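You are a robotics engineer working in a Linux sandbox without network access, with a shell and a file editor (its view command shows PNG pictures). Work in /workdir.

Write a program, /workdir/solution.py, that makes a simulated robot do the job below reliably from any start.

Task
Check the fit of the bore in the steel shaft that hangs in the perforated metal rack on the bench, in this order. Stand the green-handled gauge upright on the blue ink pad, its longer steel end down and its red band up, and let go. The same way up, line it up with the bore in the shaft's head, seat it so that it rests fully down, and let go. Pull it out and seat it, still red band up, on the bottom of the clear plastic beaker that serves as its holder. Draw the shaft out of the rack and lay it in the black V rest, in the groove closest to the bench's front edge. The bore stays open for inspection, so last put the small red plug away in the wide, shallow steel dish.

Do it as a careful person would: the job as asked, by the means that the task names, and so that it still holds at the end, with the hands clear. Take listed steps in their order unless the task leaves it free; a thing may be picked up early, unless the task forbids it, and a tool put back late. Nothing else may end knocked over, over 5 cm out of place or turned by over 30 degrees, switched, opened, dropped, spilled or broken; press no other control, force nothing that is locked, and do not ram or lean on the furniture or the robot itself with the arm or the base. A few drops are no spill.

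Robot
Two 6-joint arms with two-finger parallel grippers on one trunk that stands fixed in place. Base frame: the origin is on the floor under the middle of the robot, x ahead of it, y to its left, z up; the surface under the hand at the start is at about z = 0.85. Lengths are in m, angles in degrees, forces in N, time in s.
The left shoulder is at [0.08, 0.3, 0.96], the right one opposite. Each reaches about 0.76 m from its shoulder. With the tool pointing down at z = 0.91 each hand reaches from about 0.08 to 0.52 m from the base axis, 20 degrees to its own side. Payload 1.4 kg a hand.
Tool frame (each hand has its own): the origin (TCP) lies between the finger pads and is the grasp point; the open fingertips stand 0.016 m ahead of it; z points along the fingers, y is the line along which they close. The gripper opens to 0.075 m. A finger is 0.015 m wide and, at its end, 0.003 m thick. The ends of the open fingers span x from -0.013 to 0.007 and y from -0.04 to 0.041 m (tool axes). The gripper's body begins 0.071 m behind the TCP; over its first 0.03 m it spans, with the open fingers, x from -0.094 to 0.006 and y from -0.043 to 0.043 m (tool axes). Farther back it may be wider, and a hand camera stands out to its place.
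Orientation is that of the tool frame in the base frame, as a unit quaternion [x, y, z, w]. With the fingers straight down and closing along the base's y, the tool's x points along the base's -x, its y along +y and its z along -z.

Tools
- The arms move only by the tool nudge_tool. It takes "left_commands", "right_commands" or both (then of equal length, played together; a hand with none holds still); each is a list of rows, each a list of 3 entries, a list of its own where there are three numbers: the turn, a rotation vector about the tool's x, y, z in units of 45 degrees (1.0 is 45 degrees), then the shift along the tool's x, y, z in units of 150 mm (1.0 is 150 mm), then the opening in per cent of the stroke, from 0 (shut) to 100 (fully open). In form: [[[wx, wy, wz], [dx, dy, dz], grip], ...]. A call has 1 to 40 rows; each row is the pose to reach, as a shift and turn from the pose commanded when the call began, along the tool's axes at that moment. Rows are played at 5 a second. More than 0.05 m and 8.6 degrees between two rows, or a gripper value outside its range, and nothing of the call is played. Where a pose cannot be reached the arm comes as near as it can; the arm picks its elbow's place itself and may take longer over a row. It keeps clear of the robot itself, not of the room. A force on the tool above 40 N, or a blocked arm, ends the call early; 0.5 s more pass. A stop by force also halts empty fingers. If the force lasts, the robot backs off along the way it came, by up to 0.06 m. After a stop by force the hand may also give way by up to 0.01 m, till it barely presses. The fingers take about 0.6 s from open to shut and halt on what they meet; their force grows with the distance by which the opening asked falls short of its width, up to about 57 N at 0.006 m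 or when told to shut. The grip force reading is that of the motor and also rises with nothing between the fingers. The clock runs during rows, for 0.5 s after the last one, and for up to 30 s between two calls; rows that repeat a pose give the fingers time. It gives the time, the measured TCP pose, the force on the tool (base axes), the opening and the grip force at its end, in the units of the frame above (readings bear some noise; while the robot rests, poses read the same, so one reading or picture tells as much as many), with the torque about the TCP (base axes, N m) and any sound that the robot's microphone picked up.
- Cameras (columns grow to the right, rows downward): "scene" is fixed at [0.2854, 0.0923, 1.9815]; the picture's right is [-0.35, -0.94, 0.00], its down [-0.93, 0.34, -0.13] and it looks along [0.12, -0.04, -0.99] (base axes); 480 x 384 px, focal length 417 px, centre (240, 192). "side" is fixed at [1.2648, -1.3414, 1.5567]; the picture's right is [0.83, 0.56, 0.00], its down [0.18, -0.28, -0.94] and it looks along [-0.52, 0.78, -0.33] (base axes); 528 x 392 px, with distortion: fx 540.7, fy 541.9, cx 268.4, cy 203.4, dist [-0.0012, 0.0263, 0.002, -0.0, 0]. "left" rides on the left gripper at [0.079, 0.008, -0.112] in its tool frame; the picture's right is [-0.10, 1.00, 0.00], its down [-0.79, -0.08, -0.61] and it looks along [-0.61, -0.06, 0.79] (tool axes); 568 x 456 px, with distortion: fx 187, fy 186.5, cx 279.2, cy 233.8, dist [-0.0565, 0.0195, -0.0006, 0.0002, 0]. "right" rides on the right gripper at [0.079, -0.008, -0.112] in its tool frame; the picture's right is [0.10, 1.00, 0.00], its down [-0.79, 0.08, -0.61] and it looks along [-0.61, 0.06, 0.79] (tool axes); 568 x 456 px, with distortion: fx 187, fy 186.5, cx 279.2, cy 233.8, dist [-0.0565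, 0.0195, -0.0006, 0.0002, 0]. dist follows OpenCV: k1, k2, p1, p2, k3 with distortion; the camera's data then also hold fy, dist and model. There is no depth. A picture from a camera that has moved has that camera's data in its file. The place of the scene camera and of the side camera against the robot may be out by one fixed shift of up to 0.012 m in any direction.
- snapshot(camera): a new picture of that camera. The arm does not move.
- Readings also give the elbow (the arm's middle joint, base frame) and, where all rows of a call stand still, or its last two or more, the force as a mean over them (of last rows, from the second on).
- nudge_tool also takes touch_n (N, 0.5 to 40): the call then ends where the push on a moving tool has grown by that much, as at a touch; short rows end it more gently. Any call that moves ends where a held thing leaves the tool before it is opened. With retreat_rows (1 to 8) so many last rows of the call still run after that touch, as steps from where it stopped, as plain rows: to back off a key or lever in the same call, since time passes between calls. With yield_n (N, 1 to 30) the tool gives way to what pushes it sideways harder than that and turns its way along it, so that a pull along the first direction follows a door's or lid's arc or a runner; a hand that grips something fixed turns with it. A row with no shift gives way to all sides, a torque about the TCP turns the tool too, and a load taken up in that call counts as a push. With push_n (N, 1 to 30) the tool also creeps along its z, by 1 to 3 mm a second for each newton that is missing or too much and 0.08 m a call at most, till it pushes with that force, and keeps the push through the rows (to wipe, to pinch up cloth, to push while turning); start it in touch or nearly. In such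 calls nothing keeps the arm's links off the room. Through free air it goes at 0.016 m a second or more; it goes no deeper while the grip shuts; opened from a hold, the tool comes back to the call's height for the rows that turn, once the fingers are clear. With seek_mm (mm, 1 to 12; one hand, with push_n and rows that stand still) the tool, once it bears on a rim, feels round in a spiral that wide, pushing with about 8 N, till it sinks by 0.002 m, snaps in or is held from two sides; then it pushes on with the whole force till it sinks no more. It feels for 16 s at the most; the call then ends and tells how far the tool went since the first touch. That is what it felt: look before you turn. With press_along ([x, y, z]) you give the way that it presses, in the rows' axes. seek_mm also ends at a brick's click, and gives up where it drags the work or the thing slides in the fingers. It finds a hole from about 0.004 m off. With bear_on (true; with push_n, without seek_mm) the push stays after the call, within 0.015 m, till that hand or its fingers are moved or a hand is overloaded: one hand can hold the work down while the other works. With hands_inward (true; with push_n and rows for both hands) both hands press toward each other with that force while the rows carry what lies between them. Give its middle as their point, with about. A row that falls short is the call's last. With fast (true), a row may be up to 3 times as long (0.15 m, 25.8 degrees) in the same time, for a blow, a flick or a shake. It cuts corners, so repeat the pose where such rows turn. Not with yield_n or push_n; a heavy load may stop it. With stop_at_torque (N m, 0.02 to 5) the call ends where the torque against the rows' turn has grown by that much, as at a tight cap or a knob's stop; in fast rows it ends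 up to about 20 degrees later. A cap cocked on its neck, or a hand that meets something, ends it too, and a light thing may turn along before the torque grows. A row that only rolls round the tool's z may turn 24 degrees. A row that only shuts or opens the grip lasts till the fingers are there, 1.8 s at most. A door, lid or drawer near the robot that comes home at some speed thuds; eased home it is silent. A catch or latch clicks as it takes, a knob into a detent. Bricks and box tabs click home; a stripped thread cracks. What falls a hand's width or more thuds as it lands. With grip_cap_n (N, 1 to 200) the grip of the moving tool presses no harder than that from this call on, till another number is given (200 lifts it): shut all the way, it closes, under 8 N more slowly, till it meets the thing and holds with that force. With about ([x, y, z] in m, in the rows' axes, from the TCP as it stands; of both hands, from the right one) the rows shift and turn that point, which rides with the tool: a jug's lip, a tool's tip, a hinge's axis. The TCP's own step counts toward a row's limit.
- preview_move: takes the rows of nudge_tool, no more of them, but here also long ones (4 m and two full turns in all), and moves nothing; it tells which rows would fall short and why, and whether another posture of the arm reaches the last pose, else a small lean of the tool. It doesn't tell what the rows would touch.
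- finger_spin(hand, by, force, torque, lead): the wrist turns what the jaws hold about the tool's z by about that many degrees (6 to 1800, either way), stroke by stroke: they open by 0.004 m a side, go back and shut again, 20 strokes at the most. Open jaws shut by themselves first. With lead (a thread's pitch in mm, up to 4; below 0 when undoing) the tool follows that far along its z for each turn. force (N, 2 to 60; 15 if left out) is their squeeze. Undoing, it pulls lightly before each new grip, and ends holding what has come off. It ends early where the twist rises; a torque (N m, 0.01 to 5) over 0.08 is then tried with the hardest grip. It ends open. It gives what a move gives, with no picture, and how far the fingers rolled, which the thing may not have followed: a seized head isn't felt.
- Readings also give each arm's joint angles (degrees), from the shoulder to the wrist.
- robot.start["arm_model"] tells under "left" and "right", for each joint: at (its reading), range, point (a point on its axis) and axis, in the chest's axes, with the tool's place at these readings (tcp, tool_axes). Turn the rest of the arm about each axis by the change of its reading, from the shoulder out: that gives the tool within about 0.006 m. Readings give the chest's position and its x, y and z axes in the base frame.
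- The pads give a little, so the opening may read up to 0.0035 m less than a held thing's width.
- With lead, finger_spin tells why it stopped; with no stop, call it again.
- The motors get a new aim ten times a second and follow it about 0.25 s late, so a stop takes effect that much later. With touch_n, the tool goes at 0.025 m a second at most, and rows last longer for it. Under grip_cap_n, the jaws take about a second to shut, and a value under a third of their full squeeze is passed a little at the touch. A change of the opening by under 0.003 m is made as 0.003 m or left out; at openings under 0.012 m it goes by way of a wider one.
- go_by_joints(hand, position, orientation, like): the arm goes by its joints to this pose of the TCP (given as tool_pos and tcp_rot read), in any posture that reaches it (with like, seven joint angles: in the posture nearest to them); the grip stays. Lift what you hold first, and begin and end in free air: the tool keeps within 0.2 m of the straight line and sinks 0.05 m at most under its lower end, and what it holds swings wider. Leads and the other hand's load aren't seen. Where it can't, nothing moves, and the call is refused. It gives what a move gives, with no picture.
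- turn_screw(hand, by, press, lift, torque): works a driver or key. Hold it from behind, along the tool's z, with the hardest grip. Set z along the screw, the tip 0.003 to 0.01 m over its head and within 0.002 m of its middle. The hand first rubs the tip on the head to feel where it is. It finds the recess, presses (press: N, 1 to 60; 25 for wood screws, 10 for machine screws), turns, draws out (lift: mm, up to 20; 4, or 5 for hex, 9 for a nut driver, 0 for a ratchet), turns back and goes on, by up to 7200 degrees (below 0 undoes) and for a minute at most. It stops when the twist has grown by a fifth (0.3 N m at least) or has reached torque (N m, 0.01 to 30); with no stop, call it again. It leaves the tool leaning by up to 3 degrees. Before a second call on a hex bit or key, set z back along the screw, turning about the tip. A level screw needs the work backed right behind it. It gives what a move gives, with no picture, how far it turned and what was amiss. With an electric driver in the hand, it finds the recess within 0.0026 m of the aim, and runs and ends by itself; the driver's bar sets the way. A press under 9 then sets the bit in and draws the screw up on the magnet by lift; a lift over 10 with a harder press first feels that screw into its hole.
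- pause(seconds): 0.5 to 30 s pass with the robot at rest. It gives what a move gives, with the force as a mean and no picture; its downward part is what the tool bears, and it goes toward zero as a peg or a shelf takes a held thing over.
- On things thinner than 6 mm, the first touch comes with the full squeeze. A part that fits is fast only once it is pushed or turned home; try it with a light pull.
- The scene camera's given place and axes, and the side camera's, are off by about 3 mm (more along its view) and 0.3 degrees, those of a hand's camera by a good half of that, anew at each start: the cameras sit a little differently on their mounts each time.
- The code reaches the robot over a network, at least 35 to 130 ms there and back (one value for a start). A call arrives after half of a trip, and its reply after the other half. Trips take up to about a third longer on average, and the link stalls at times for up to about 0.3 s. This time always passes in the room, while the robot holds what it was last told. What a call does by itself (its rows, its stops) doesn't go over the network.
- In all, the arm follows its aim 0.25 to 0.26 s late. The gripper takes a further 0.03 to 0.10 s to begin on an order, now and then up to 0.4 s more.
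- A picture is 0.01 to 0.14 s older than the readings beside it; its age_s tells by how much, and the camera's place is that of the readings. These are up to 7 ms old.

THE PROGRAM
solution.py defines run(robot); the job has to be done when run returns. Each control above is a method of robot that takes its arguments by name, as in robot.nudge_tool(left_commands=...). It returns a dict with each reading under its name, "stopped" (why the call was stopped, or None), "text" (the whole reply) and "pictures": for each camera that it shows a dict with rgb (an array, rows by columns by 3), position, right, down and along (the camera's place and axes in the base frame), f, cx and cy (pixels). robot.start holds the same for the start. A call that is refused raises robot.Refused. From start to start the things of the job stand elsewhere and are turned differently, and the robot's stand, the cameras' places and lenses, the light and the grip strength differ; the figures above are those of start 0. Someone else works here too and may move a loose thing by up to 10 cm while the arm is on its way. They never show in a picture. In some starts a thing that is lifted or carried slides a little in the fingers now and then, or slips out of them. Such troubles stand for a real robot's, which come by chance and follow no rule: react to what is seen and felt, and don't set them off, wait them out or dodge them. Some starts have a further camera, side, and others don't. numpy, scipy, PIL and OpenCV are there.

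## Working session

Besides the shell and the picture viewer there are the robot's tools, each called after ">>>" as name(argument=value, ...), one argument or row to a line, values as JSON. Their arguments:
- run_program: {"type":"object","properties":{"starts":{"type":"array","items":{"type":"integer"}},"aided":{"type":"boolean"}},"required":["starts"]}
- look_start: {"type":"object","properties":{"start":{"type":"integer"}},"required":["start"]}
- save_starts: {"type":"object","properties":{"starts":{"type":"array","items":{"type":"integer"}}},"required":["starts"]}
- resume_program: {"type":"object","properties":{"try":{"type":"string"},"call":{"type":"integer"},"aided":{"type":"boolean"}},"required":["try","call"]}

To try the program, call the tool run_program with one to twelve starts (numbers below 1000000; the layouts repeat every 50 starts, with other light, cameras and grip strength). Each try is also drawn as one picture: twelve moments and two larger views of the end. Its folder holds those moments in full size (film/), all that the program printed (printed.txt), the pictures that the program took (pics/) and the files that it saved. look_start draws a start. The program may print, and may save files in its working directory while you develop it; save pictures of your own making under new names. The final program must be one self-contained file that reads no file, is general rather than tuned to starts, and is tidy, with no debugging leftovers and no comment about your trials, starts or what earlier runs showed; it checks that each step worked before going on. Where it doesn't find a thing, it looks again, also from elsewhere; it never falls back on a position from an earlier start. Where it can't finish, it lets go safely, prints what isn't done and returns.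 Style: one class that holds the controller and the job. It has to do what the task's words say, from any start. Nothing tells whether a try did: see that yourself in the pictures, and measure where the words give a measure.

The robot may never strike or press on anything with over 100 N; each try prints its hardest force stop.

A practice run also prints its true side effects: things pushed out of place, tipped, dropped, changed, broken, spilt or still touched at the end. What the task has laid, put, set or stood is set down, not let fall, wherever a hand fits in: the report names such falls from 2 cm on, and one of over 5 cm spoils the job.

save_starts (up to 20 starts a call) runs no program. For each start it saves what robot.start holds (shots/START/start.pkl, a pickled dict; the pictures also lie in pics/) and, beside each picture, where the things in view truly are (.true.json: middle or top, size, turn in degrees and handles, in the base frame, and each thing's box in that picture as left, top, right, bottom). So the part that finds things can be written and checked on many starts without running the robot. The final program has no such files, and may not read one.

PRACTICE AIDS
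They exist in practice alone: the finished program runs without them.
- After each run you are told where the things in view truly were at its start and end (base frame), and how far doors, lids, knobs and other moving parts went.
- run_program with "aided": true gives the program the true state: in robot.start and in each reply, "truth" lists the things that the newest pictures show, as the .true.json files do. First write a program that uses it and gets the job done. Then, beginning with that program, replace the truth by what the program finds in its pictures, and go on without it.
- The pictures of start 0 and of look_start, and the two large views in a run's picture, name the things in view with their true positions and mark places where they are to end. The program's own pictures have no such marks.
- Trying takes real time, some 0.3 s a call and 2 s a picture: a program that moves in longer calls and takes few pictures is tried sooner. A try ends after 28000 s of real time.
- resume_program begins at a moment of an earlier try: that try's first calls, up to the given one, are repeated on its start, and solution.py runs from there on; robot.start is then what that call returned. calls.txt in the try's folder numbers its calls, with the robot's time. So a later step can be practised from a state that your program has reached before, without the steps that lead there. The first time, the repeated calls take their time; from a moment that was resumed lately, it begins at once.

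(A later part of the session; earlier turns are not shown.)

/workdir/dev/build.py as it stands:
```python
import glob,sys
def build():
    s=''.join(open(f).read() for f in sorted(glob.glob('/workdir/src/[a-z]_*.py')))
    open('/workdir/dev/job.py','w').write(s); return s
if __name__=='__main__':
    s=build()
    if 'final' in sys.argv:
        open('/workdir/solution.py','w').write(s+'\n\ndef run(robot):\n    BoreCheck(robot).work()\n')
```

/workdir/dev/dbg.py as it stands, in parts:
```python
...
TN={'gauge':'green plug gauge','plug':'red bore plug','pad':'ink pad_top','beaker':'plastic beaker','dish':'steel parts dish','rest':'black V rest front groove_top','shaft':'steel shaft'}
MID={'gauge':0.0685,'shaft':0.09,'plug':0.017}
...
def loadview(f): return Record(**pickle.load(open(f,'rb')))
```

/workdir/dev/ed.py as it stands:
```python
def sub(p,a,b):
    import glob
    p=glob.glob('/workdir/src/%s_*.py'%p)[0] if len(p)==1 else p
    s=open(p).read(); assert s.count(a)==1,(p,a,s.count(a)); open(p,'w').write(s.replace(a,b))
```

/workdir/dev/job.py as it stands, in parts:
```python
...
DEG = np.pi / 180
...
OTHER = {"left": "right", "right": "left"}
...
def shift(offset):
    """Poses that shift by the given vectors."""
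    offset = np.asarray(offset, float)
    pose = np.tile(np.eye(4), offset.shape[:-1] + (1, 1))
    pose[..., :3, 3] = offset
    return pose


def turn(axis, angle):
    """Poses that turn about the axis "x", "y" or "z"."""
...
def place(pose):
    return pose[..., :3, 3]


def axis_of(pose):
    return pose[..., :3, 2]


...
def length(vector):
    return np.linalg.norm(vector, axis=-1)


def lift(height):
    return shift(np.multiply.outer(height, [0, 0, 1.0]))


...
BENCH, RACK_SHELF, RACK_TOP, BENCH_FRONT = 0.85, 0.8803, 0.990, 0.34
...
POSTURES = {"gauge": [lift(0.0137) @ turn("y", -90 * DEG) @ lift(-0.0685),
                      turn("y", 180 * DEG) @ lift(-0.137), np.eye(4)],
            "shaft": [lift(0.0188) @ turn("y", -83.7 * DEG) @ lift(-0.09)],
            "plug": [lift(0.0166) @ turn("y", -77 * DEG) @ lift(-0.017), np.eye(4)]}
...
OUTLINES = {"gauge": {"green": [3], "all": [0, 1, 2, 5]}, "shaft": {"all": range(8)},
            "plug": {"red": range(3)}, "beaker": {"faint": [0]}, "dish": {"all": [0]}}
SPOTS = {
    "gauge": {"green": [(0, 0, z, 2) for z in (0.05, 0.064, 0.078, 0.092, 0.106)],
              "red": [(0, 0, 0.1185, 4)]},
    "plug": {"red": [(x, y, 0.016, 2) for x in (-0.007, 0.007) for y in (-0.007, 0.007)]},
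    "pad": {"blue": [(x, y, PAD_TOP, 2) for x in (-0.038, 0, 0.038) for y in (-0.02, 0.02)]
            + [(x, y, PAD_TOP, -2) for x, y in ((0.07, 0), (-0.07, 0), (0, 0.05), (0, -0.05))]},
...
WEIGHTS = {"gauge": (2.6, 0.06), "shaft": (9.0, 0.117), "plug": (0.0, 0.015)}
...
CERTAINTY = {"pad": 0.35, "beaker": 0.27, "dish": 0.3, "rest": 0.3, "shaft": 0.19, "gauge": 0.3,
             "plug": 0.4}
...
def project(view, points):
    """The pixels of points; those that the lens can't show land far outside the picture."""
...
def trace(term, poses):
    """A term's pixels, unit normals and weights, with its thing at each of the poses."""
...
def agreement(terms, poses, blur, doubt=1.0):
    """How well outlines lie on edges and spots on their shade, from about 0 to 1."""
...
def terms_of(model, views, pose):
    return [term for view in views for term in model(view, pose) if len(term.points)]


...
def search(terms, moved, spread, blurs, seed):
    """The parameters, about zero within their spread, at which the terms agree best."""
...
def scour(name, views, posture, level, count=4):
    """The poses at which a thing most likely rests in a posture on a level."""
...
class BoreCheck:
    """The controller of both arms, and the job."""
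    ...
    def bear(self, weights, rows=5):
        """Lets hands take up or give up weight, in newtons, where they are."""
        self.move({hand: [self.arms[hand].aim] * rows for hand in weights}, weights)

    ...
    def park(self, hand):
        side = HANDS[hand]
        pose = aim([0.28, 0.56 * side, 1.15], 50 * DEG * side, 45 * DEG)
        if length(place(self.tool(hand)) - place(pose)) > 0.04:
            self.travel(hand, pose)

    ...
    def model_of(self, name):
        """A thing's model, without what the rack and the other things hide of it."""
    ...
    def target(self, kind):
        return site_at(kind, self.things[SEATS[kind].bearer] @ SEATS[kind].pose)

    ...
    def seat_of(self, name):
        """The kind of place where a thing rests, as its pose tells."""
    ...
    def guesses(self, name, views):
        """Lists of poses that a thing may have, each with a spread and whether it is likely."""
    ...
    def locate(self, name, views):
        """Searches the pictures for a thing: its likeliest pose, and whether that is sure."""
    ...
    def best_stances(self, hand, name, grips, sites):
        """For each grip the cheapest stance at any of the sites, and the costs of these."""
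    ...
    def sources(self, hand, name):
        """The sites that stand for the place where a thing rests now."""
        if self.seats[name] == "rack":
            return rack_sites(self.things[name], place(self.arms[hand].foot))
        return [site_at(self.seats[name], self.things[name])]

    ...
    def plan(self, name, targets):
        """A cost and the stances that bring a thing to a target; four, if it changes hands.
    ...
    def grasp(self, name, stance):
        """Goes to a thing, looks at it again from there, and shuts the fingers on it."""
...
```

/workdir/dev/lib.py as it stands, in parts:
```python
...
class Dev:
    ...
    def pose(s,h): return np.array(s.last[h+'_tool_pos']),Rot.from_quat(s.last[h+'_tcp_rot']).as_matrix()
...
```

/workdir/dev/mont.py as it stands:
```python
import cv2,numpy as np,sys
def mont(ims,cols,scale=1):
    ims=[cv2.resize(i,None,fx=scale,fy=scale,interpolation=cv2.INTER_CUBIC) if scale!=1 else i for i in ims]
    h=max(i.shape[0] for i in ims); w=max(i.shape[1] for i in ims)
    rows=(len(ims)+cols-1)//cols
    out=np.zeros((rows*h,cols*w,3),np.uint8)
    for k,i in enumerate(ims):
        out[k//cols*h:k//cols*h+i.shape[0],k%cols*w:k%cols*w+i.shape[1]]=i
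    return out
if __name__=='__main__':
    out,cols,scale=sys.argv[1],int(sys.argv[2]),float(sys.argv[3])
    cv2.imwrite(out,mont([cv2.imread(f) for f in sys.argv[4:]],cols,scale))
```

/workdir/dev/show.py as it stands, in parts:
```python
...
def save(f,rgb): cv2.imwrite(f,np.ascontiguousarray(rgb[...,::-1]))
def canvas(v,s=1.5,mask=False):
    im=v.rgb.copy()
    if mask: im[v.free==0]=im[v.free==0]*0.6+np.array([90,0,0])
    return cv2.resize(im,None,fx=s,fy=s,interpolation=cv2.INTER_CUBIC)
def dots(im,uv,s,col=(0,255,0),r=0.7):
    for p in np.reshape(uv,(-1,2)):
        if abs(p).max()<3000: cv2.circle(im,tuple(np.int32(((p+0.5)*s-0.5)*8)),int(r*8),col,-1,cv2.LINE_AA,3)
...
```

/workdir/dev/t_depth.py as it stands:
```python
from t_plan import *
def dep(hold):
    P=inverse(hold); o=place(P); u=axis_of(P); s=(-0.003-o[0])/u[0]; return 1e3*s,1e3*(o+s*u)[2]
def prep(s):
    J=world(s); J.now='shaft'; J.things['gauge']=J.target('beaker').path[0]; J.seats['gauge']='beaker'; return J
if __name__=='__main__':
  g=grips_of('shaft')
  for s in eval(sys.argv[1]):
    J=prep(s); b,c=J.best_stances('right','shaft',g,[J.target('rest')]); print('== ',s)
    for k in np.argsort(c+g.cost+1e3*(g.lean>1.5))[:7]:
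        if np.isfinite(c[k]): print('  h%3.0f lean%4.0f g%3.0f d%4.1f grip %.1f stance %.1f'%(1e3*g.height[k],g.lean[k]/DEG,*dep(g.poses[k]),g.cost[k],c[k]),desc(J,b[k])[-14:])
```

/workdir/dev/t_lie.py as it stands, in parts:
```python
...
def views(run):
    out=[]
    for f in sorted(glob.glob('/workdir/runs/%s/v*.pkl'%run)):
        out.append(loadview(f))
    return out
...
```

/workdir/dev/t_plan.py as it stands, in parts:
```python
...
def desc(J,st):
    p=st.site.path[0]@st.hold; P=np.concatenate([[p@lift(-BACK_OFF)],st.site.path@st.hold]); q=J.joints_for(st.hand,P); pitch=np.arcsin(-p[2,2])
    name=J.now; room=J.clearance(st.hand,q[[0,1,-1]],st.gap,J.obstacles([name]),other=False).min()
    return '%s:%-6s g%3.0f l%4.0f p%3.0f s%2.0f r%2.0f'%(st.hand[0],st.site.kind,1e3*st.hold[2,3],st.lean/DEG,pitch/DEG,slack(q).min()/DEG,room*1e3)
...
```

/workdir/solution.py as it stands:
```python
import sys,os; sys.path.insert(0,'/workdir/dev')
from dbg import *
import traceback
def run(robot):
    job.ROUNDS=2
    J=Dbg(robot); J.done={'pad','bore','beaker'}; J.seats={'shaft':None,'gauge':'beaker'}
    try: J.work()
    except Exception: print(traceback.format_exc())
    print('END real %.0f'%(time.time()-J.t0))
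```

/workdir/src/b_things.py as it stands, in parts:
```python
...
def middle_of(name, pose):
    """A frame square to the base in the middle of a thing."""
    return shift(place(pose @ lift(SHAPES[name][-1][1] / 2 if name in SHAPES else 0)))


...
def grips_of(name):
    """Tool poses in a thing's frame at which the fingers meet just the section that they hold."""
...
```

```bash
cd /workdir/dev; export OMP_NUM_THREADS=1; cat > t_loc.py <<'EOF'
from show import *
import glob,re,os,__main__
class Refused(Exception): pass
__main__.Refused=Refused
def surveys(run):
    L=open('/workdir/runs/%s/log.txt'%run,errors='ignore').read().split('\n'); out=[]; call=0
    for i,l in enumerate(L):
        if '> survey' in l:
            ns=[]; call=0
            for x in L[i+1:]:
                if ' locate ' in x or '> recover' in x: break
                m=re.search(r'#(\d+) look (\d+)',x)
                if m: ns.append(int(m.group(2))); call=call or int(m.group(1))
            if ns: out.append((call,ns))
    return out
def load(run,call,ns):
    d='/workdir/runs/%s/'%run
    V=[loadview(glob.glob(d+'v%03d_*.pkl'%n)[0]) for n in ns]; V=[v for v in V if v.holes is not None]
    class R: start=V[0].read; Refused=KeyError
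    J=BoreCheck(R); J.holes=V[0].holes; J.edge=J.holes[0,0]-BENCH_FRONT; J.things=V[0].things
    ms=[f for f in sorted(glob.glob(d+'s*_recover.pkl')) if int(os.path.basename(f)[1:4])<call]
    J.seats=pickle.load(open(ms[-1],'rb'))[0]['seats']
    T=V[-1].T; g=T.get('black V rest front groove_top'); off=np.r_[(J.holes[2]-g['c']-[0.04,0.332,0])[:2],0] if g else np.zeros(3)
    return J,V,T,off
def judge(name,pose,T,off):
    t=T[TN[name]]; e=place(pose@lift(MID[name]))-t['c']-off; tilt=np.arccos(np.clip(pose[2,2],-1,1))/DEG
    a=abs(tilt-t['tilt'])
    if name=='shaft' and 'bore' in T:
        u=T['bore']['c']-t['c']; a=np.arccos(np.clip(u@axis_of(pose)/length(u),-1,1))/DEG
    return length(e)*1e3,a
def cases(runs):
    for run in runs:
        for call,ns in surveys(run)[(0 if os.path.exists('/workdir/runs/%s/resumed'%run) else 1):]: yield run,call,ns
if __name__=='__main__':
    C=[]
    for r in sorted(glob.glob('/workdir/runs/0[3-9]*_start*')):
        run=os.path.basename(r)
        if run[:3]<sys.argv[1] or not os.path.exists(r+'/log.txt'): continue
        for _,call,ns in cases([run]):
            v=loadview(glob.glob(r+'/v%03d_*.pkl'%ns[-1])[0]); held=[l.name for l in v.loads.values() if l]
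            for name in('gauge','shaft','plug'):
                t=v.T.get(TN[name])
                if t is None or name in held: continue
                z=t['c'][2]; tl=t['tilt']
                usual={'gauge':tl<5 and min(abs(z-0.922),abs(z-0.932),abs(z-1.067))<0.003,'shaft':(tl<3 and abs(z-.948)<.003) or (abs(tl-90)<2 and abs(z-.888)<.002),'plug':tl<5}[name]
                if not usual: C.append((run,call,ns,name)); print(run,call,len(ns),name,t['c'],tl)
    pickle.dump(C,open('/workdir/v/loc_cases.pkl','wb'))
EOF
touch ../runs/045_start90/resumed; python t_loc.py 030
```

```text
031_start12 184 7 gauge [0.821 0.019 0.999] 90
031_start12 207 7 gauge [0.821 0.019 0.999] 90
031_start12 230 7 gauge [0.821 0.019 0.999] 90
031_start5 43 7 gauge [ 0.455 -0.027  0.864] 90
032_start12 125 7 gauge [ 0.788 -0.136  1.004] 90
032_start12 152 8 gauge [ 0.788 -0.136  1.004] 90
032_start12 182 8 gauge [ 0.788 -0.136  1.004] 90
032_start12 212 8 gauge [ 0.788 -0.136  1.004] 90
032_start20 47 8 gauge [0.517 0.018 0.864] 90
032_start20 88 7 gauge [0.516 0.018 0.864] 90
032_start5 41 5 gauge [ 0.443 -0.188  0.864] 90
033_start1 48 7 gauge [0.478 0.031 0.864] 90
033_start1 182 6 gauge [ 0.5   -0.038  0.864] 90
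033_start15 36 8 gauge [ 0.427 -0.122  0.864] 90
033_start4 37 7 gauge [0.493 0.063 0.864] 90
033_start4 73 8 gauge [0.5   0.066 0.864] 90
036_start10 36 9 gauge [0.516 0.041 0.864] 90
036_start10 79 6 gauge [ 0.503 -0.04   0.864] 90
036_start11 35 9 gauge [ 0.513 -0.11   0.864] 90
036_start16 39 8 gauge [0.515 0.158 0.864] 90
036_start18 40 6 gauge [ 0.394 -0.073  0.864] 90
036_start19 47 8 gauge [ 0.354 -0.091  0.861] 94
036_start19 119 7 gauge [-0.04  -0.327  0.014] 90
036_start19 154 8 gauge [-0.04  -0.327  0.014] 90
036_start19 192 5 gauge [-0.04  -0.327  0.014] 90
036_start19 225 8 gauge [-0.04  -0.327  0.014] 90
036_start22 36 9 gauge [0.525 0.042 0.864] 90
037_start15 37 9 gauge [ 0.538 -0.029  0.864] 90
037_start25 47 9 gauge [ 0.523 -0.196  0.864] 90
040_start28 42 8 gauge [0.42  0.079 0.864] 90
040_start29 33 9 gauge [ 0.479 -0.111  0.864] 90
040_start36 33 9 gauge [ 0.503 -0.099  0.864] 90
040_start39 44 8 gauge [0.446 0.058 0.864] 90
042_start97 38 9 gauge [0.512 0.023 0.864] 90
045_start90 6 9 gauge [ 0.531 -0.165  0.923] 20
045_start90 6 9 shaft [ 0.659 -0.256  0.895] 101
045_start90 49 9 gauge [ 0.531 -0.165  0.923] 20
045_start90 49 9 shaft [ 0.659 -0.256  0.895] 101
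```

```bash
cd /workdir/dev; export OMP_NUM_THREADS=1; cat > t_loc2.py <<'EOF'
from t_loc import *
def true_pose(T,off):
    t=T['steel shaft']; u=T['bore']['c']-t['c']; u/=length(u)
    return shift(t['c']+off)@turn('z',np.arctan2(u[1],u[0]))@turn('y',np.arccos(u[2]))@lift(-0.09)
if __name__=='__main__':
    run,k=sys.argv[1],int(sys.argv[2]); call,ns=surveys(run)[k]
    J,V,T,off=load(run,call,ns); J.things.pop('shaft',None); J.things.pop('gauge',None); J.seats['shaft']=None
    model=J.model_of('shaft'); P=true_pose(T,off)
    p,q=fit(model,V,P,middle_of('shaft',P),np.multiply((3,3,3,3,3,3),SPREAD_UNITS)); print('true',q,judge('shaft',p,T,off),[round(agreement(terms_of(model,[v],p),p[None],1,4.)[0],2) for v in V])
    ims=[]
    for v in V:
        c=project(v,place(p@lift(0.09))[None])[0]
        if not(0<c[0]<v.rgb.shape[1] and 0<c[1]<v.rgb.shape[0]): continue
        im=canvas(v,3)
        for t in terms_of(model,[v],p): dots(im,trace(t,p[None])[0],3,(0,255,0),0.6)
        ims.append(cv2.getRectSubPix(im,(360,360),tuple(float(a) for a in c*3)))
    save('/workdir/v/a.png',mont(ims,4))
    for poses,spread,likely in J.guesses('shaft',V):
        for g in poses:
            p,q=fit(model,V,g,middle_of('shaft',g),np.multiply(spread,SPREAD_UNITS)); print(mm(place(g@lift(.09))).round(),axis_of(g).round(1),'%.2f'%q,np.round(judge('shaft',p,T,off)))
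EOF
python t_loc2.py 045_start90 1
```

```text
true 0.27713099071149344 (np.float64(1.806530577553332), np.float64(0.9591376491011727)) [np.float64(0.27), np.float64(0.0), np.float64(0.29), np.float64(0.16), np.float64(0.08), np.float64(0.29), np.float64(0.0), np.float64(0.27), np.float64(0.29)]
[786. 106. 948.] [0. 0. 1.] 0.13 [392. 101.]
[954. 264. 948.] [0. 0. 1.] 0.14 [605. 101.]
[ 662. -301.  888.] [-0. -1.  0.] 0.19 [30. 22.]
[ 750. -540.  873.] [-0.2  1.   0.1] 0.12 [291. 170.]
[780.  10. 873.] [ 1.  -0.   0.1] 0.00 [297.  73.]
[780. 100. 873.] [ 1.  -0.   0.1] 0.00 [381.  73.]
[ 740.  530. 1009.] [-1.   0.   0.1] 0.05 [802.  99.]
[ 680.  550. 1009.] [-0.8 -0.6  0.1] 0.05 [819.  77.]
[ 690.  510. 1009.] [-0.9  0.3  0.1] 0.08 [784. 100.]
```

View /workdir/v/a.png

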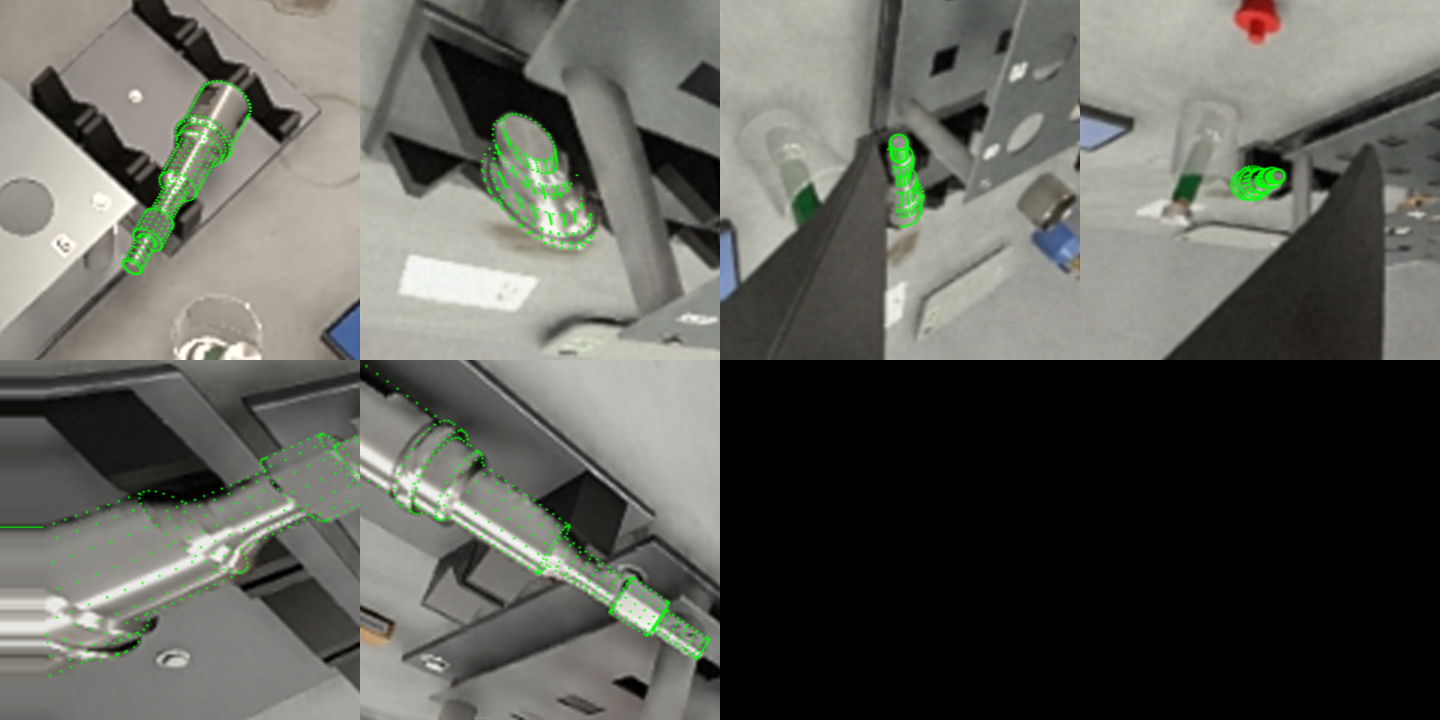

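```bash
cd /workdir/dev; export OMP_NUM_THREADS=1; cat > t_fall.py <<'EOF'
from t_depth import *
def pose(c,b):
    u=np.subtract(b,c); u/=length(u); return shift(c)@turn('z',np.arctan2(u[1],u[0]))@turn('y',np.arccos(u[2]))@lift(-0.09)
def tryit(J,P,tag):
    J.things['shaft']=P; J.seats['shaft']=J.seat_of('shaft'); t=time.time()
    g=grips_of('shaft'); b,c=J.best_stances('right','shaft',g,J.sources('right','shaft')); k=np.argmin(c+g.cost)
    print(tag,J.seats['shaft'],'take %.1f'%(c+g.cost)[k],desc(J,b[k]) if np.isfinite(c[k]) else '',end=' || ')
    c,S=J.plan('shaft',[J.target('rest')]); print('c%.1f'%c,S and ' | '.join(desc(J,x) for x in S))
if __name__=='__main__':
    J=prep(40); tryit(J,pose([0.662,-0.264,0.894],[0.691,-0.305,0.885]),'90a'); tryit(J,pose([0.659,-0.256,0.895],[0.675,-0.303,0.885]),'90b')
    for s in (47,15,0,44):
        J=prep(s)
        for dx,dy in ((0.06,0.025),(0.06,0),(0.0,0.025),(0.0,-0.025),(0.12,0)):
            tryit(J,shift([dx,dy,0])@J.target('rest').path[0],'%d %.2f %.3f'%(s,dx,dy))
EOF
python t_fall.py
```

```text
90a bench take 5.5 r:bench  g 92 l -10 p 46 s14 r10 || c15.2 r:bench  g 97 l -20 p 39 s38 r 8 | r:rest   g 97 l -20 p 54 s11 r 7
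90b bench take 4.8 r:bench  g106 l 170 p 47 s13 r 9 || c8.1 r:bench  g107 l 170 p 47 s13 r10 | r:rest   g107 l 170 p 59 s11 r12
47 0.06 0.025 bench take 30.1 r:bench  g 93 l   0 p 38 s 4 r 7 || c32.9 r:bench  g 93 l   0 p 38 s 4 r 7 | r:rest   g 93 l   0 p 45 s18 r26
47 0.06 0.000 bench take 32.5 r:bench  g103 l 160 p 35 s 5 r 5 || c35.3 r:bench  g103 l 160 p 35 s 5 r 5 | r:rest   g103 l 160 p 42 s19 r35
47 0.00 0.025 bench take 6.9 r:bench  g113 l 180 p 45 s18 r12 || c9.8 r:bench  g113 l 180 p 45 s18 r12 | r:rest   g113 l 180 p 45 s18 r24
47 0.00 -0.025 bench take 7.0 r:bench  g106 l 180 p 45 s19 r12 || c9.9 r:bench  g106 l 180 p 45 s19 r12 | r:rest   g106 l 180 p 45 s18 r20
47 0.12 0.000 bench take inf  || cinf None
15 0.06 0.025 bench take 19.0 r:bench  g103 l 150 p 38 s 9 r 5 || c21.8 r:bench  g103 l 150 p 38 s 9 r 5 | r:rest   g103 l 150 p 43 s12 r29
15 0.06 0.000 bench take 9.3 r:bench  g 93 l   0 p 45 s10 r 9 || c11.5 r:bench  g 93 l   0 p 45 s10 r 9 | r:rest   g 93 l   0 p 52 s23 r27
15 0.00 0.025 bench take 3.5 r:bench  g107 l 170 p 59 s11 r18 || c5.8 r:bench  g107 l 170 p 59 s11 r18 | r:rest   g107 l 170 p 51 s22 r26
15 0.00 -0.025 bench take 3.5 r:bench  g105 l 190 p 59 s11 r20 || c5.8 r:bench  g106 l 180 p 60 s11 r19 | r:rest   g106 l 180 p 52 s26 r18
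15 0.12 0.000 bench take inf  || cinf None
0 0.06 0.025 bench take 5.6 r:bench  g101 l 150 p 49 s 7 r13 || c7.2 r:bench  g107 l 160 p 54 s 7 r11 | r:rest   g107 l 160 p 60 s18 r35
0 0.06 0.000 bench take 4.8 r:bench  g107 l 160 p 54 s 7 r16 || c6.3 r:bench  g107 l 160 p 54 s 7 r16 | r:rest   g107 l 160 p 60 s18 r35
0 0.00 0.025 bench take 2.0 r:bench  g106 l 160 p 60 s19 r16 || c3.6 r:bench  g106 l 170 p 65 s17 r16 | r:rest   g106 l 170 p 65 s17 r26
0 0.00 -0.025 bench take 1.8 r:bench  g106 l 180 p 68 s17 r19 || c3.4 r:bench  g106 l 180 p 68 s17 r19 | r:rest   g106 l 180 p 68 s14 r18
0 0.12 0.000 bench take 10.6 r:bench  g109 l 160 p 42 s11 r 7 || c12.0 r:bench  g109 l 160 p 42 s11 r 7 | r:rest   g109 l 160 p 60 s18 r37
44 0.06 0.025 bench take 2.6 r:bench  g106 l 160 p 60 s11 r14 || c4.1 r:bench  g106 l 160 p 60 s11 r14 | r:rest   g106 l 160 p 65 s15 r36
44 0.06 0.000 bench take 1.8 r:bench  g113 l 180 p 68 s14 r19 || c2.9 r:bench  g113 l 180 p 68 s14 r19 | r:rest   g113 l 180 p 75 s25 r25
44 0.00 0.025 bench take 1.4 r:bench  g104 l 160 p 65 s19 r16 || c2.8 r:bench  g106 l 170 p 72 s24 r16 | r:rest   g106 l 170 p 72 s21 r29
44 0.00 -0.025 bench take 1.1 r:bench  g106 l 180 p 75 s23 r19 || c2.5 r:bench  g106 l 180 p 75 s23 r19 | r:rest   g106 l 180 p 75 s25 r17
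44 0.12 0.000 bench take 5.8 r:bench  g107 l 170 p 51 s17 r 8 || c6.9 r:bench  g107 l 170 p 51 s17 r 8 | r:rest   g107 l 170 p 72 s21 r32
```

```bash
cd /workdir/dev; export OMP_NUM_THREADS=1; python - <<'EOF'
import cv2,numpy as np
def ch(a,b):
    f=lambda x: np.log(cv2.GaussianBlur(cv2.imread(x).astype(np.float32),(0,0),0.6)+12)
    d=f(a)-f(b); return (255*np.clip(np.abs(d-np.median(d,(0,1))).mean(2)/0.2,0,1)).astype(np.uint8)
r='/workdir/runs/041_start%d/pics/%s_scene.png'
cv2.imwrite('/workdir/v/a.png',cv2.resize(np.hstack([ch(r%(90,'362'),r%(90,'007')),ch(r%(97,'278'),r%(97,'007'))]),None,fx=1.4,fy=1.4))
EOF
```

```text
(no output)
```

View /workdir/v/a.png

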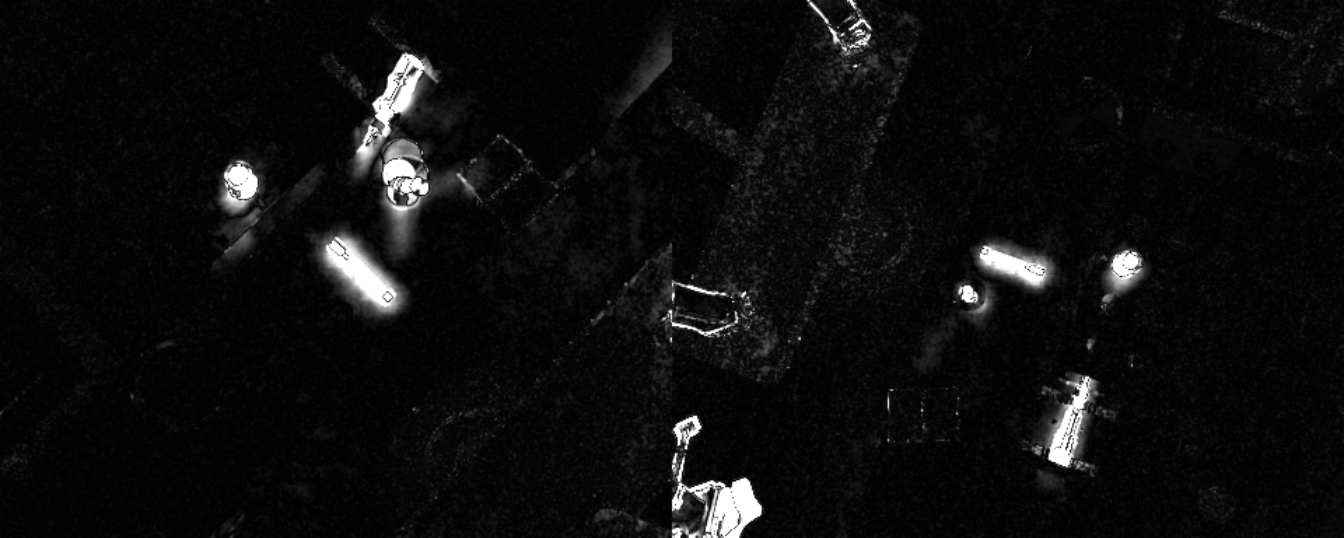

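```bash
cd /workdir/dev; export OMP_NUM_THREADS=1; cp -r ../src ../src_041; cat > /tmp/e.py <<'EOF'
from ed import sub
sub('c','''    """How "red", "green", "blue" or "dark" each pixel is, from 0 to 1, whatever the light."""
    image = np.log(cv2.GaussianBlur(view.rgb.astype(np.float32), (0, 0), 0.6) + 12)
''','''    """How "red", "green", "blue", "dark" or "new" each pixel is, from 0 to 1, in any light."""
    image = brightness(view.rgb)
    if kind == "new":
        image -= brightness(view.first)
        return np.clip(np.abs(image - np.median(image, axis=(0, 1))).mean(2) / 0.2, 0, 1)
''')
sub('c','''def shade(view, kind):
''','''def brightness(rgb):
    return np.log(cv2.GaussianBlur(rgb.astype(np.float32), (0, 0), 0.6) + 12)


def shade(view, kind):
''')
sub('c','''    """The poses at which a thing most likely rests in a posture on a level."""
    turned = name == "pad" or abs(posture[2, 2]) < 0.5
    step, yaws = (0.01, np.arange(0, 360, 20) * DEG) if turned else (0.005, [0])
''','''    """The poses at which a thing most likely rests in a posture on a level.

    The shaft has no colour to go by, so it is sought where the fixed camera's picture is new.
    """
    lying = abs(posture[2, 2]) < 0.5
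    step, yaws = (0.01, np.arange(0, 360, 20) * DEG) if lying or name == "pad" else (0.005, [0])
''')
sub('c','''    if name in SPOTS:
        terms = [Record(kind=kind, points=np.array(spots)[:, :3], directions=None,
                        weights=np.array(spots)[:, 3]) for kind, spots in SPOTS[name].items()]
    else:
''','''    views, shades = (views[:1], SHAFT_SPOTS) if name == "shaft" else (views, SPOTS.get(name, {}))
    terms = [Record(kind=kind, points=np.array(spots)[:, :3], directions=None,
                    weights=np.array(spots)[:, 3]) for kind, spots in shades.items()]
    if name not in SPOTS:
''')
sub('c','''        terms = [Record(kind=next(iter(OUTLINES[name])), points=points[chosen], weights=1.0,
                        directions=(steps / length(steps)[:, None])[chosen])]
    for view in views[:1] if name == "shaft" else views:
''','''        terms.append(Record(kind=next(iter(OUTLINES[name])), points=points[chosen], weights=1.0,
                            directions=(steps / length(steps)[:, None])[chosen]))
    for view in views:
''')
sub('c','''        merit[np.hypot(x - x[best], y - y[best]) < 0.02] = 0
''','''        alike = np.cos(yaw - yaw[best]) > 0 if name == "shaft" else True
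        merit[alike & (np.hypot(x - x[best], y - y[best]) < 0.02)] = 0
''')
sub('b','''
# Where things may be held:''','''SHAFT_SPOTS = {"new": [(0, 0, z, 2) for z in np.arange(0.008, 0.18, 0.015)]
               + [(0, y, z, 2) for y in (-0.014, 0.014) for z in (0.14, 0.17)]}

# Where things may be held:''')
sub('b','room=(0.022, 0.012, 20)','room=(0.022, 0.012, 28)')
sub('d','''        self.holes = self.edge = self.beaker_home = None
''','''        self.holes = self.edge = self.first_picture = self.beaker_home = None
''')
sub('d','''            view.pose = self.scene_fix @ view.pose
''','''            view.pose, view.first = self.scene_fix @ view.pose, self.first_picture
''')
sub('e','''        self.edge = holes[0, 0] - BENCH_FRONT
''','''        self.edge, self.first_picture = holes[0, 0] - BENCH_FRONT, view.rgb
''')
sub('e','''            yield self.target(kind).path[:1], (4, 4, 0, 5, 5, 2), True
        for level, posture in itertools.product((BENCH + 0.004, RACK_TOP), POSTURES.get(name, ())):
            yield scour(name, views, posture, level, 3), (4, 4, 10, 5, 5, 4), False
''','''            yield self.target(kind).path[:1], (10, 10, 0, 8, 8, 2) if kind == "beaker" else (
                4, 4, 0, 5, 5, 2), True
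        for level, posture in itertools.product(LEVELS, POSTURES.get(name, ())):
            yield scour(name, views, posture, level, 3), (7, 7, 8, 6, 6, 7), False
''')
sub('b','''WORK_AREA = np.array([(0.3, -0.65), (0.8, 0.55)])
''','''
# Where things are sought: the corners of the area, and the levels on which they may have landed.
WORK_AREA = np.array([(0.3, -0.65), (0.85, 0.55)])
LEVELS = BENCH + 0.004, BENCH + 0.022, RACK_TOP
''')
sub('e','''        """Searches the pictures for a thing: its likeliest pose, and whether that is sure."""
        model, best, found = self.model_of(name), 0.0, None
''','''        """Searches the pictures for a thing: its likeliest pose, and whether that is sure.

        For a thing that has been lost or missed, every guess is tried.
        """
        model, best, found, sure = self.model_of(name), 0.0, None, False
''')
sub('e','''                    best, found = quality, pose
            if likely and best > 1.3 * CERTAINTY[name]:
                return found, True
        return found, False
''','''                    best, found, sure = quality, pose, likely and quality > 1.3 * CERTAINTY[name]
            if sure and self.seats.get(name) != "lost":
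                break
        return found, sure
''')
sub('e','''                doubts[name] = [guess for guess in (self.things.get(name), pose)
                                if guess is not None]
''','''                poses = [guess for guess in (self.things.get(name), pose) if guess is not None]
                doubts[name] = poses[::-1] if self.seats.get(name) == "lost" else poses
''')
sub('g','''        self.park(OTHER[hand])
        self.grasp(name, stance)
        path = stance.site.path
''','''        self.park(OTHER[hand])
        self.seats[name] = "lost"
        self.grasp(name, stance)
        path = stance.site.path
''')
sub('g','''        self.bear({hand: WEIGHTS[name][0]})
        self.seats[name] = None
''','''        self.bear({hand: WEIGHTS[name][0]})
''')
EOF
PYTHONPATH=. python /tmp/e.py; python build.py; grep -n 'seats\[\|seats.get' ../src/*.py
```

```text
../src/e_survey.py:99:            if self.seats.get(name, "rack") == "rack":
../src/e_survey.py:125:            if sure and self.seats.get(name) != "lost":
../src/e_survey.py:144:                doubts[name] = poses[::-1] if self.seats.get(name) == "lost" else poses
../src/e_survey.py:147:            if self.seat_of(name) != self.seats.get(name):
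../src/e_survey.py:148:                self.done.discard(self.seats.get(name))
../src/e_survey.py:149:                self.seats[name] = self.seat_of(name)
../src/f_plan.py:75:        if self.seats[name] == "rack":
../src/f_plan.py:77:        return [site_at(self.seats[name], self.things[name])]
../src/g_job.py:117:        self.seats[name] = "lost"
../src/g_job.py:196:        self.things[name], self.seats[name] = stance.site.path[0], kind
../src/g_job.py:258:            if self.seats[name] == kind:
```

```bash
cd /workdir/dev; export OMP_NUM_THREADS=1; sed -i 's/"lost"/"unknown"/' ../src/*.py; python build.py; cat > t_loc3.py <<'EOF'
from t_loc import *
FIRST={'045_start90':'/workdir/runs/041_start90/pics/007_scene.png'}
def first(run):
    if run in FIRST: return cv2.imread(FIRST[run])[...,::-1].copy()
    return loadview(glob.glob('/workdir/runs/%s/v000_*.pkl'%run)[0]).rgb
if __name__=='__main__':
  C=pickle.load(open('/workdir/v/loc_cases.pkl','rb'))
  for run,call,ns,name in eval('C'+sys.argv[1]):
    J,V,T,off=load(run,call,ns); J.seats[name]='unknown'
    if not hasattr(V[0],'first'): V[0].first=first(run)
    if run in FIRST:
        J.things.pop('shaft',None); J.things.pop('gauge',None)
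        for n in ('pad','beaker','dish','rest'):
            if n not in J.things: J.things[n]=J.locate(n,V)[0]
    QS.clear(); t=time.time(); p,sure=J.locate(name,V); J.things[name]=p
    print(run,call,name,sure,np.round(judge(name,p,T,off)),J.seat_of(name),np.sort(QS)[::-1][:5].round(2),'%.0fs'%(time.time()-t),flush=True)
EOF
(python t_loc3.py '[::-1][0::2]' > /tmp/a.txt 2>&1 & python t_loc3.py '[::-1][1::2]' > /tmp/b.txt 2>&1; wait); cat /tmp/a.txt /tmp/b.txt
```

```text
045_start90 49 shaft False [30. 22.] rest [0.19 0.18 0.14 0.13 0.1 ] 16s
045_start90 6 shaft False [35. 21.] rest [0.17 0.17 0.14 0.11 0.11] 13s
042_start97 38 gauge True [1. 0.] bench [0.46 0.46 0.46 0.46 0.45] 24s
040_start36 33 gauge True [1. 0.] bench [0.47 0.47 0.47 0.37 0.36] 22s
040_start28 42 gauge True [1. 0.] bench [0.48 0.48 0.48 0.48 0.38] 21s
037_start15 37 gauge True [0. 0.] bench [0.47 0.47 0.47 0.47 0.47] 25s
036_start19 225 gauge False [1450.    3.] bench [0.21 0.17 0.15 0.15 0.15] 22s
036_start19 154 gauge False [1290.   78.] bench [0.22 0.16 0.16 0.15 0.14] 21s
036_start19 47 gauge False [2. 1.] bench [0.44 0.44 0.41 0.38 0.38] 22s
036_start16 39 gauge True [1. 0.] bench [0.48 0.48 0.48 0.48 0.48] 22s
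036_start10 79 gauge True [1. 0.] bench [0.49 0.49 0.49 0.38 0.37] 17s
033_start4 73 gauge True [1. 0.] bench [0.48 0.48 0.48 0.48 0.48] 21s
033_start15 36 gauge True [1. 0.] bench [0.44 0.44 0.44 0.36 0.36] 22s
033_start1 48 gauge True [1. 0.] bench [0.46 0.46 0.46 0.46 0.45] 20s
032_start20 88 gauge True [1. 0.] bench [0.44 0.44 0.44 0.44 0.43] 21s
032_start12 212 gauge True [1. 1.] bench [0.45 0.44 0.35 0.33 0.3 ] 23s
032_start12 152 gauge True [1. 1.] bench [0.48 0.47 0.37 0.34 0.32] 23s
031_start5 43 gauge True [1. 0.] bench [0.47 0.47 0.47 0.46 0.46] 20s
031_start12 207 gauge False [2. 1.] bench [0.42 0.41 0.39 0.36 0.25] 19s
045_start90 49 gauge False [2. 0.] beaker [0.47 0.46 0.45 0.34 0.27] 21s
045_start90 6 gauge True [2. 1.] beaker [0.43 0.16 0.16 0.15 0.14] 18s
040_start39 44 gauge True [1. 0.] bench [0.46 0.46 0.46 0.46 0.46] 21s
040_start29 33 gauge True [1. 0.] bench [0.48 0.48 0.48 0.48 0.44] 23s
037_start25 47 gauge False [1. 1.] bench [0.49 0.48 0.48 0.47 0.37] 23s
036_start22 36 gauge True [1. 0.] bench [0.47 0.47 0.47 0.46 0.36] 28s
036_start19 192 gauge False [1380.   73.] bench [0.3  0.25 0.22 0.19 0.18] 16s
036_start19 119 gauge False [1111.   74.] bench [0.19 0.18 0.17 0.17 0.16] 20s
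036_start18 40 gauge True [1. 0.] bench [0.48 0.48 0.48 0.47 0.47] 17s
036_start11 35 gauge True [0. 0.] bench [0.5  0.5  0.5  0.49 0.49] 23s
036_start10 36 gauge True [1. 0.] bench [0.49 0.49 0.49 0.49 0.49] 25s
033_start4 37 gauge True [1. 0.] bench [0.46 0.46 0.46 0.35 0.35] 20s
033_start1 182 gauge True [1. 0.] bench [0.46 0.46 0.45 0.45 0.45] 19s
032_start5 41 gauge True [1. 0.] bench [0.49 0.49 0.49 0.34 0.34] 15s
032_start20 47 gauge True [1. 0.] bench [0.46 0.46 0.46 0.44 0.31] 22s
032_start12 182 gauge True [1. 1.] bench [0.42 0.41 0.32 0.28 0.24] 22s
032_start12 125 gauge False [1. 0.] bench [0.41 0.28 0.27 0.24 0.23] 21s
031_start12 230 gauge False [1. 0.] bench [0.4  0.3  0.3  0.26 0.26] 20s
031_start12 184 gauge False [2. 0.] bench [0.44 0.35 0.29 0.26 0.25] 20s
```

```bash
cd /workdir; ls; wc -l src/*.py; ls runs | tail -8; cat dev/t_loc2.py
```

```text
dev
pics
runs
shots
solution.py
src
src_041
src_old
start0
v
  238 src/a_geometry.py
  176 src/b_things.py
  388 src/c_vision.py
  342 src/d_motion.py
  210 src/e_survey.py
  175 src/f_plan.py
  348 src/g_job.py
 1877 total
041_start97
041_start98
041_start99
042_start90
042_start97
043_start97
044_start90
045_start90
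from t_loc import *
def true_pose(T,off):
    t=T['steel shaft']; u=T['bore']['c']-t['c']; u/=length(u)
    return shift(t['c']+off)@turn('z',np.arctan2(u[1],u[0]))@turn('y',np.arccos(u[2]))@lift(-0.09)
if __name__=='__main__':
    run,k=sys.argv[1],int(sys.argv[2]); call,ns=surveys(run)[k]
    J,V,T,off=load(run,call,ns); J.things.pop('shaft',None); J.things.pop('gauge',None); J.seats['shaft']=None
    model=J.model_of('shaft'); P=true_pose(T,off)
    p,q=fit(model,V,P,middle_of('shaft',P),np.multiply((3,3,3,3,3,3),SPREAD_UNITS)); print('true',q,judge('shaft',p,T,off),[round(agreement(terms_of(model,[v],p),p[None],1,4.)[0],2) for v in V])
    ims=[]
    for v in V:
        c=project(v,place(p@lift(0.09))[None])[0]
        if not(0<c[0]<v.rgb.shape[1] and 0<c[1]<v.rgb.shape[0]): continue
        im=canvas(v,3)
        for t in terms_of(model,[v],p): dots(im,trace(t,p[None])[0],3,(0,255,0),0.6)
        ims.append(cv2.getRectSubPix(im,(360,360),tuple(float(a) for a in c*3)))
    save('/workdir/v/a.png',mont(ims,4))
    for poses,spread,likely in J.guesses('shaft',V):
        for g in poses:
            p,q=fit(model,V,g,middle_of('shaft',g),np.multiply(spread,SPREAD_UNITS)); print(mm(place(g@lift(.09))).round(),axis_of(g).round(1),'%.2f'%q,np.round(judge('shaft',p,T,off)))
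```

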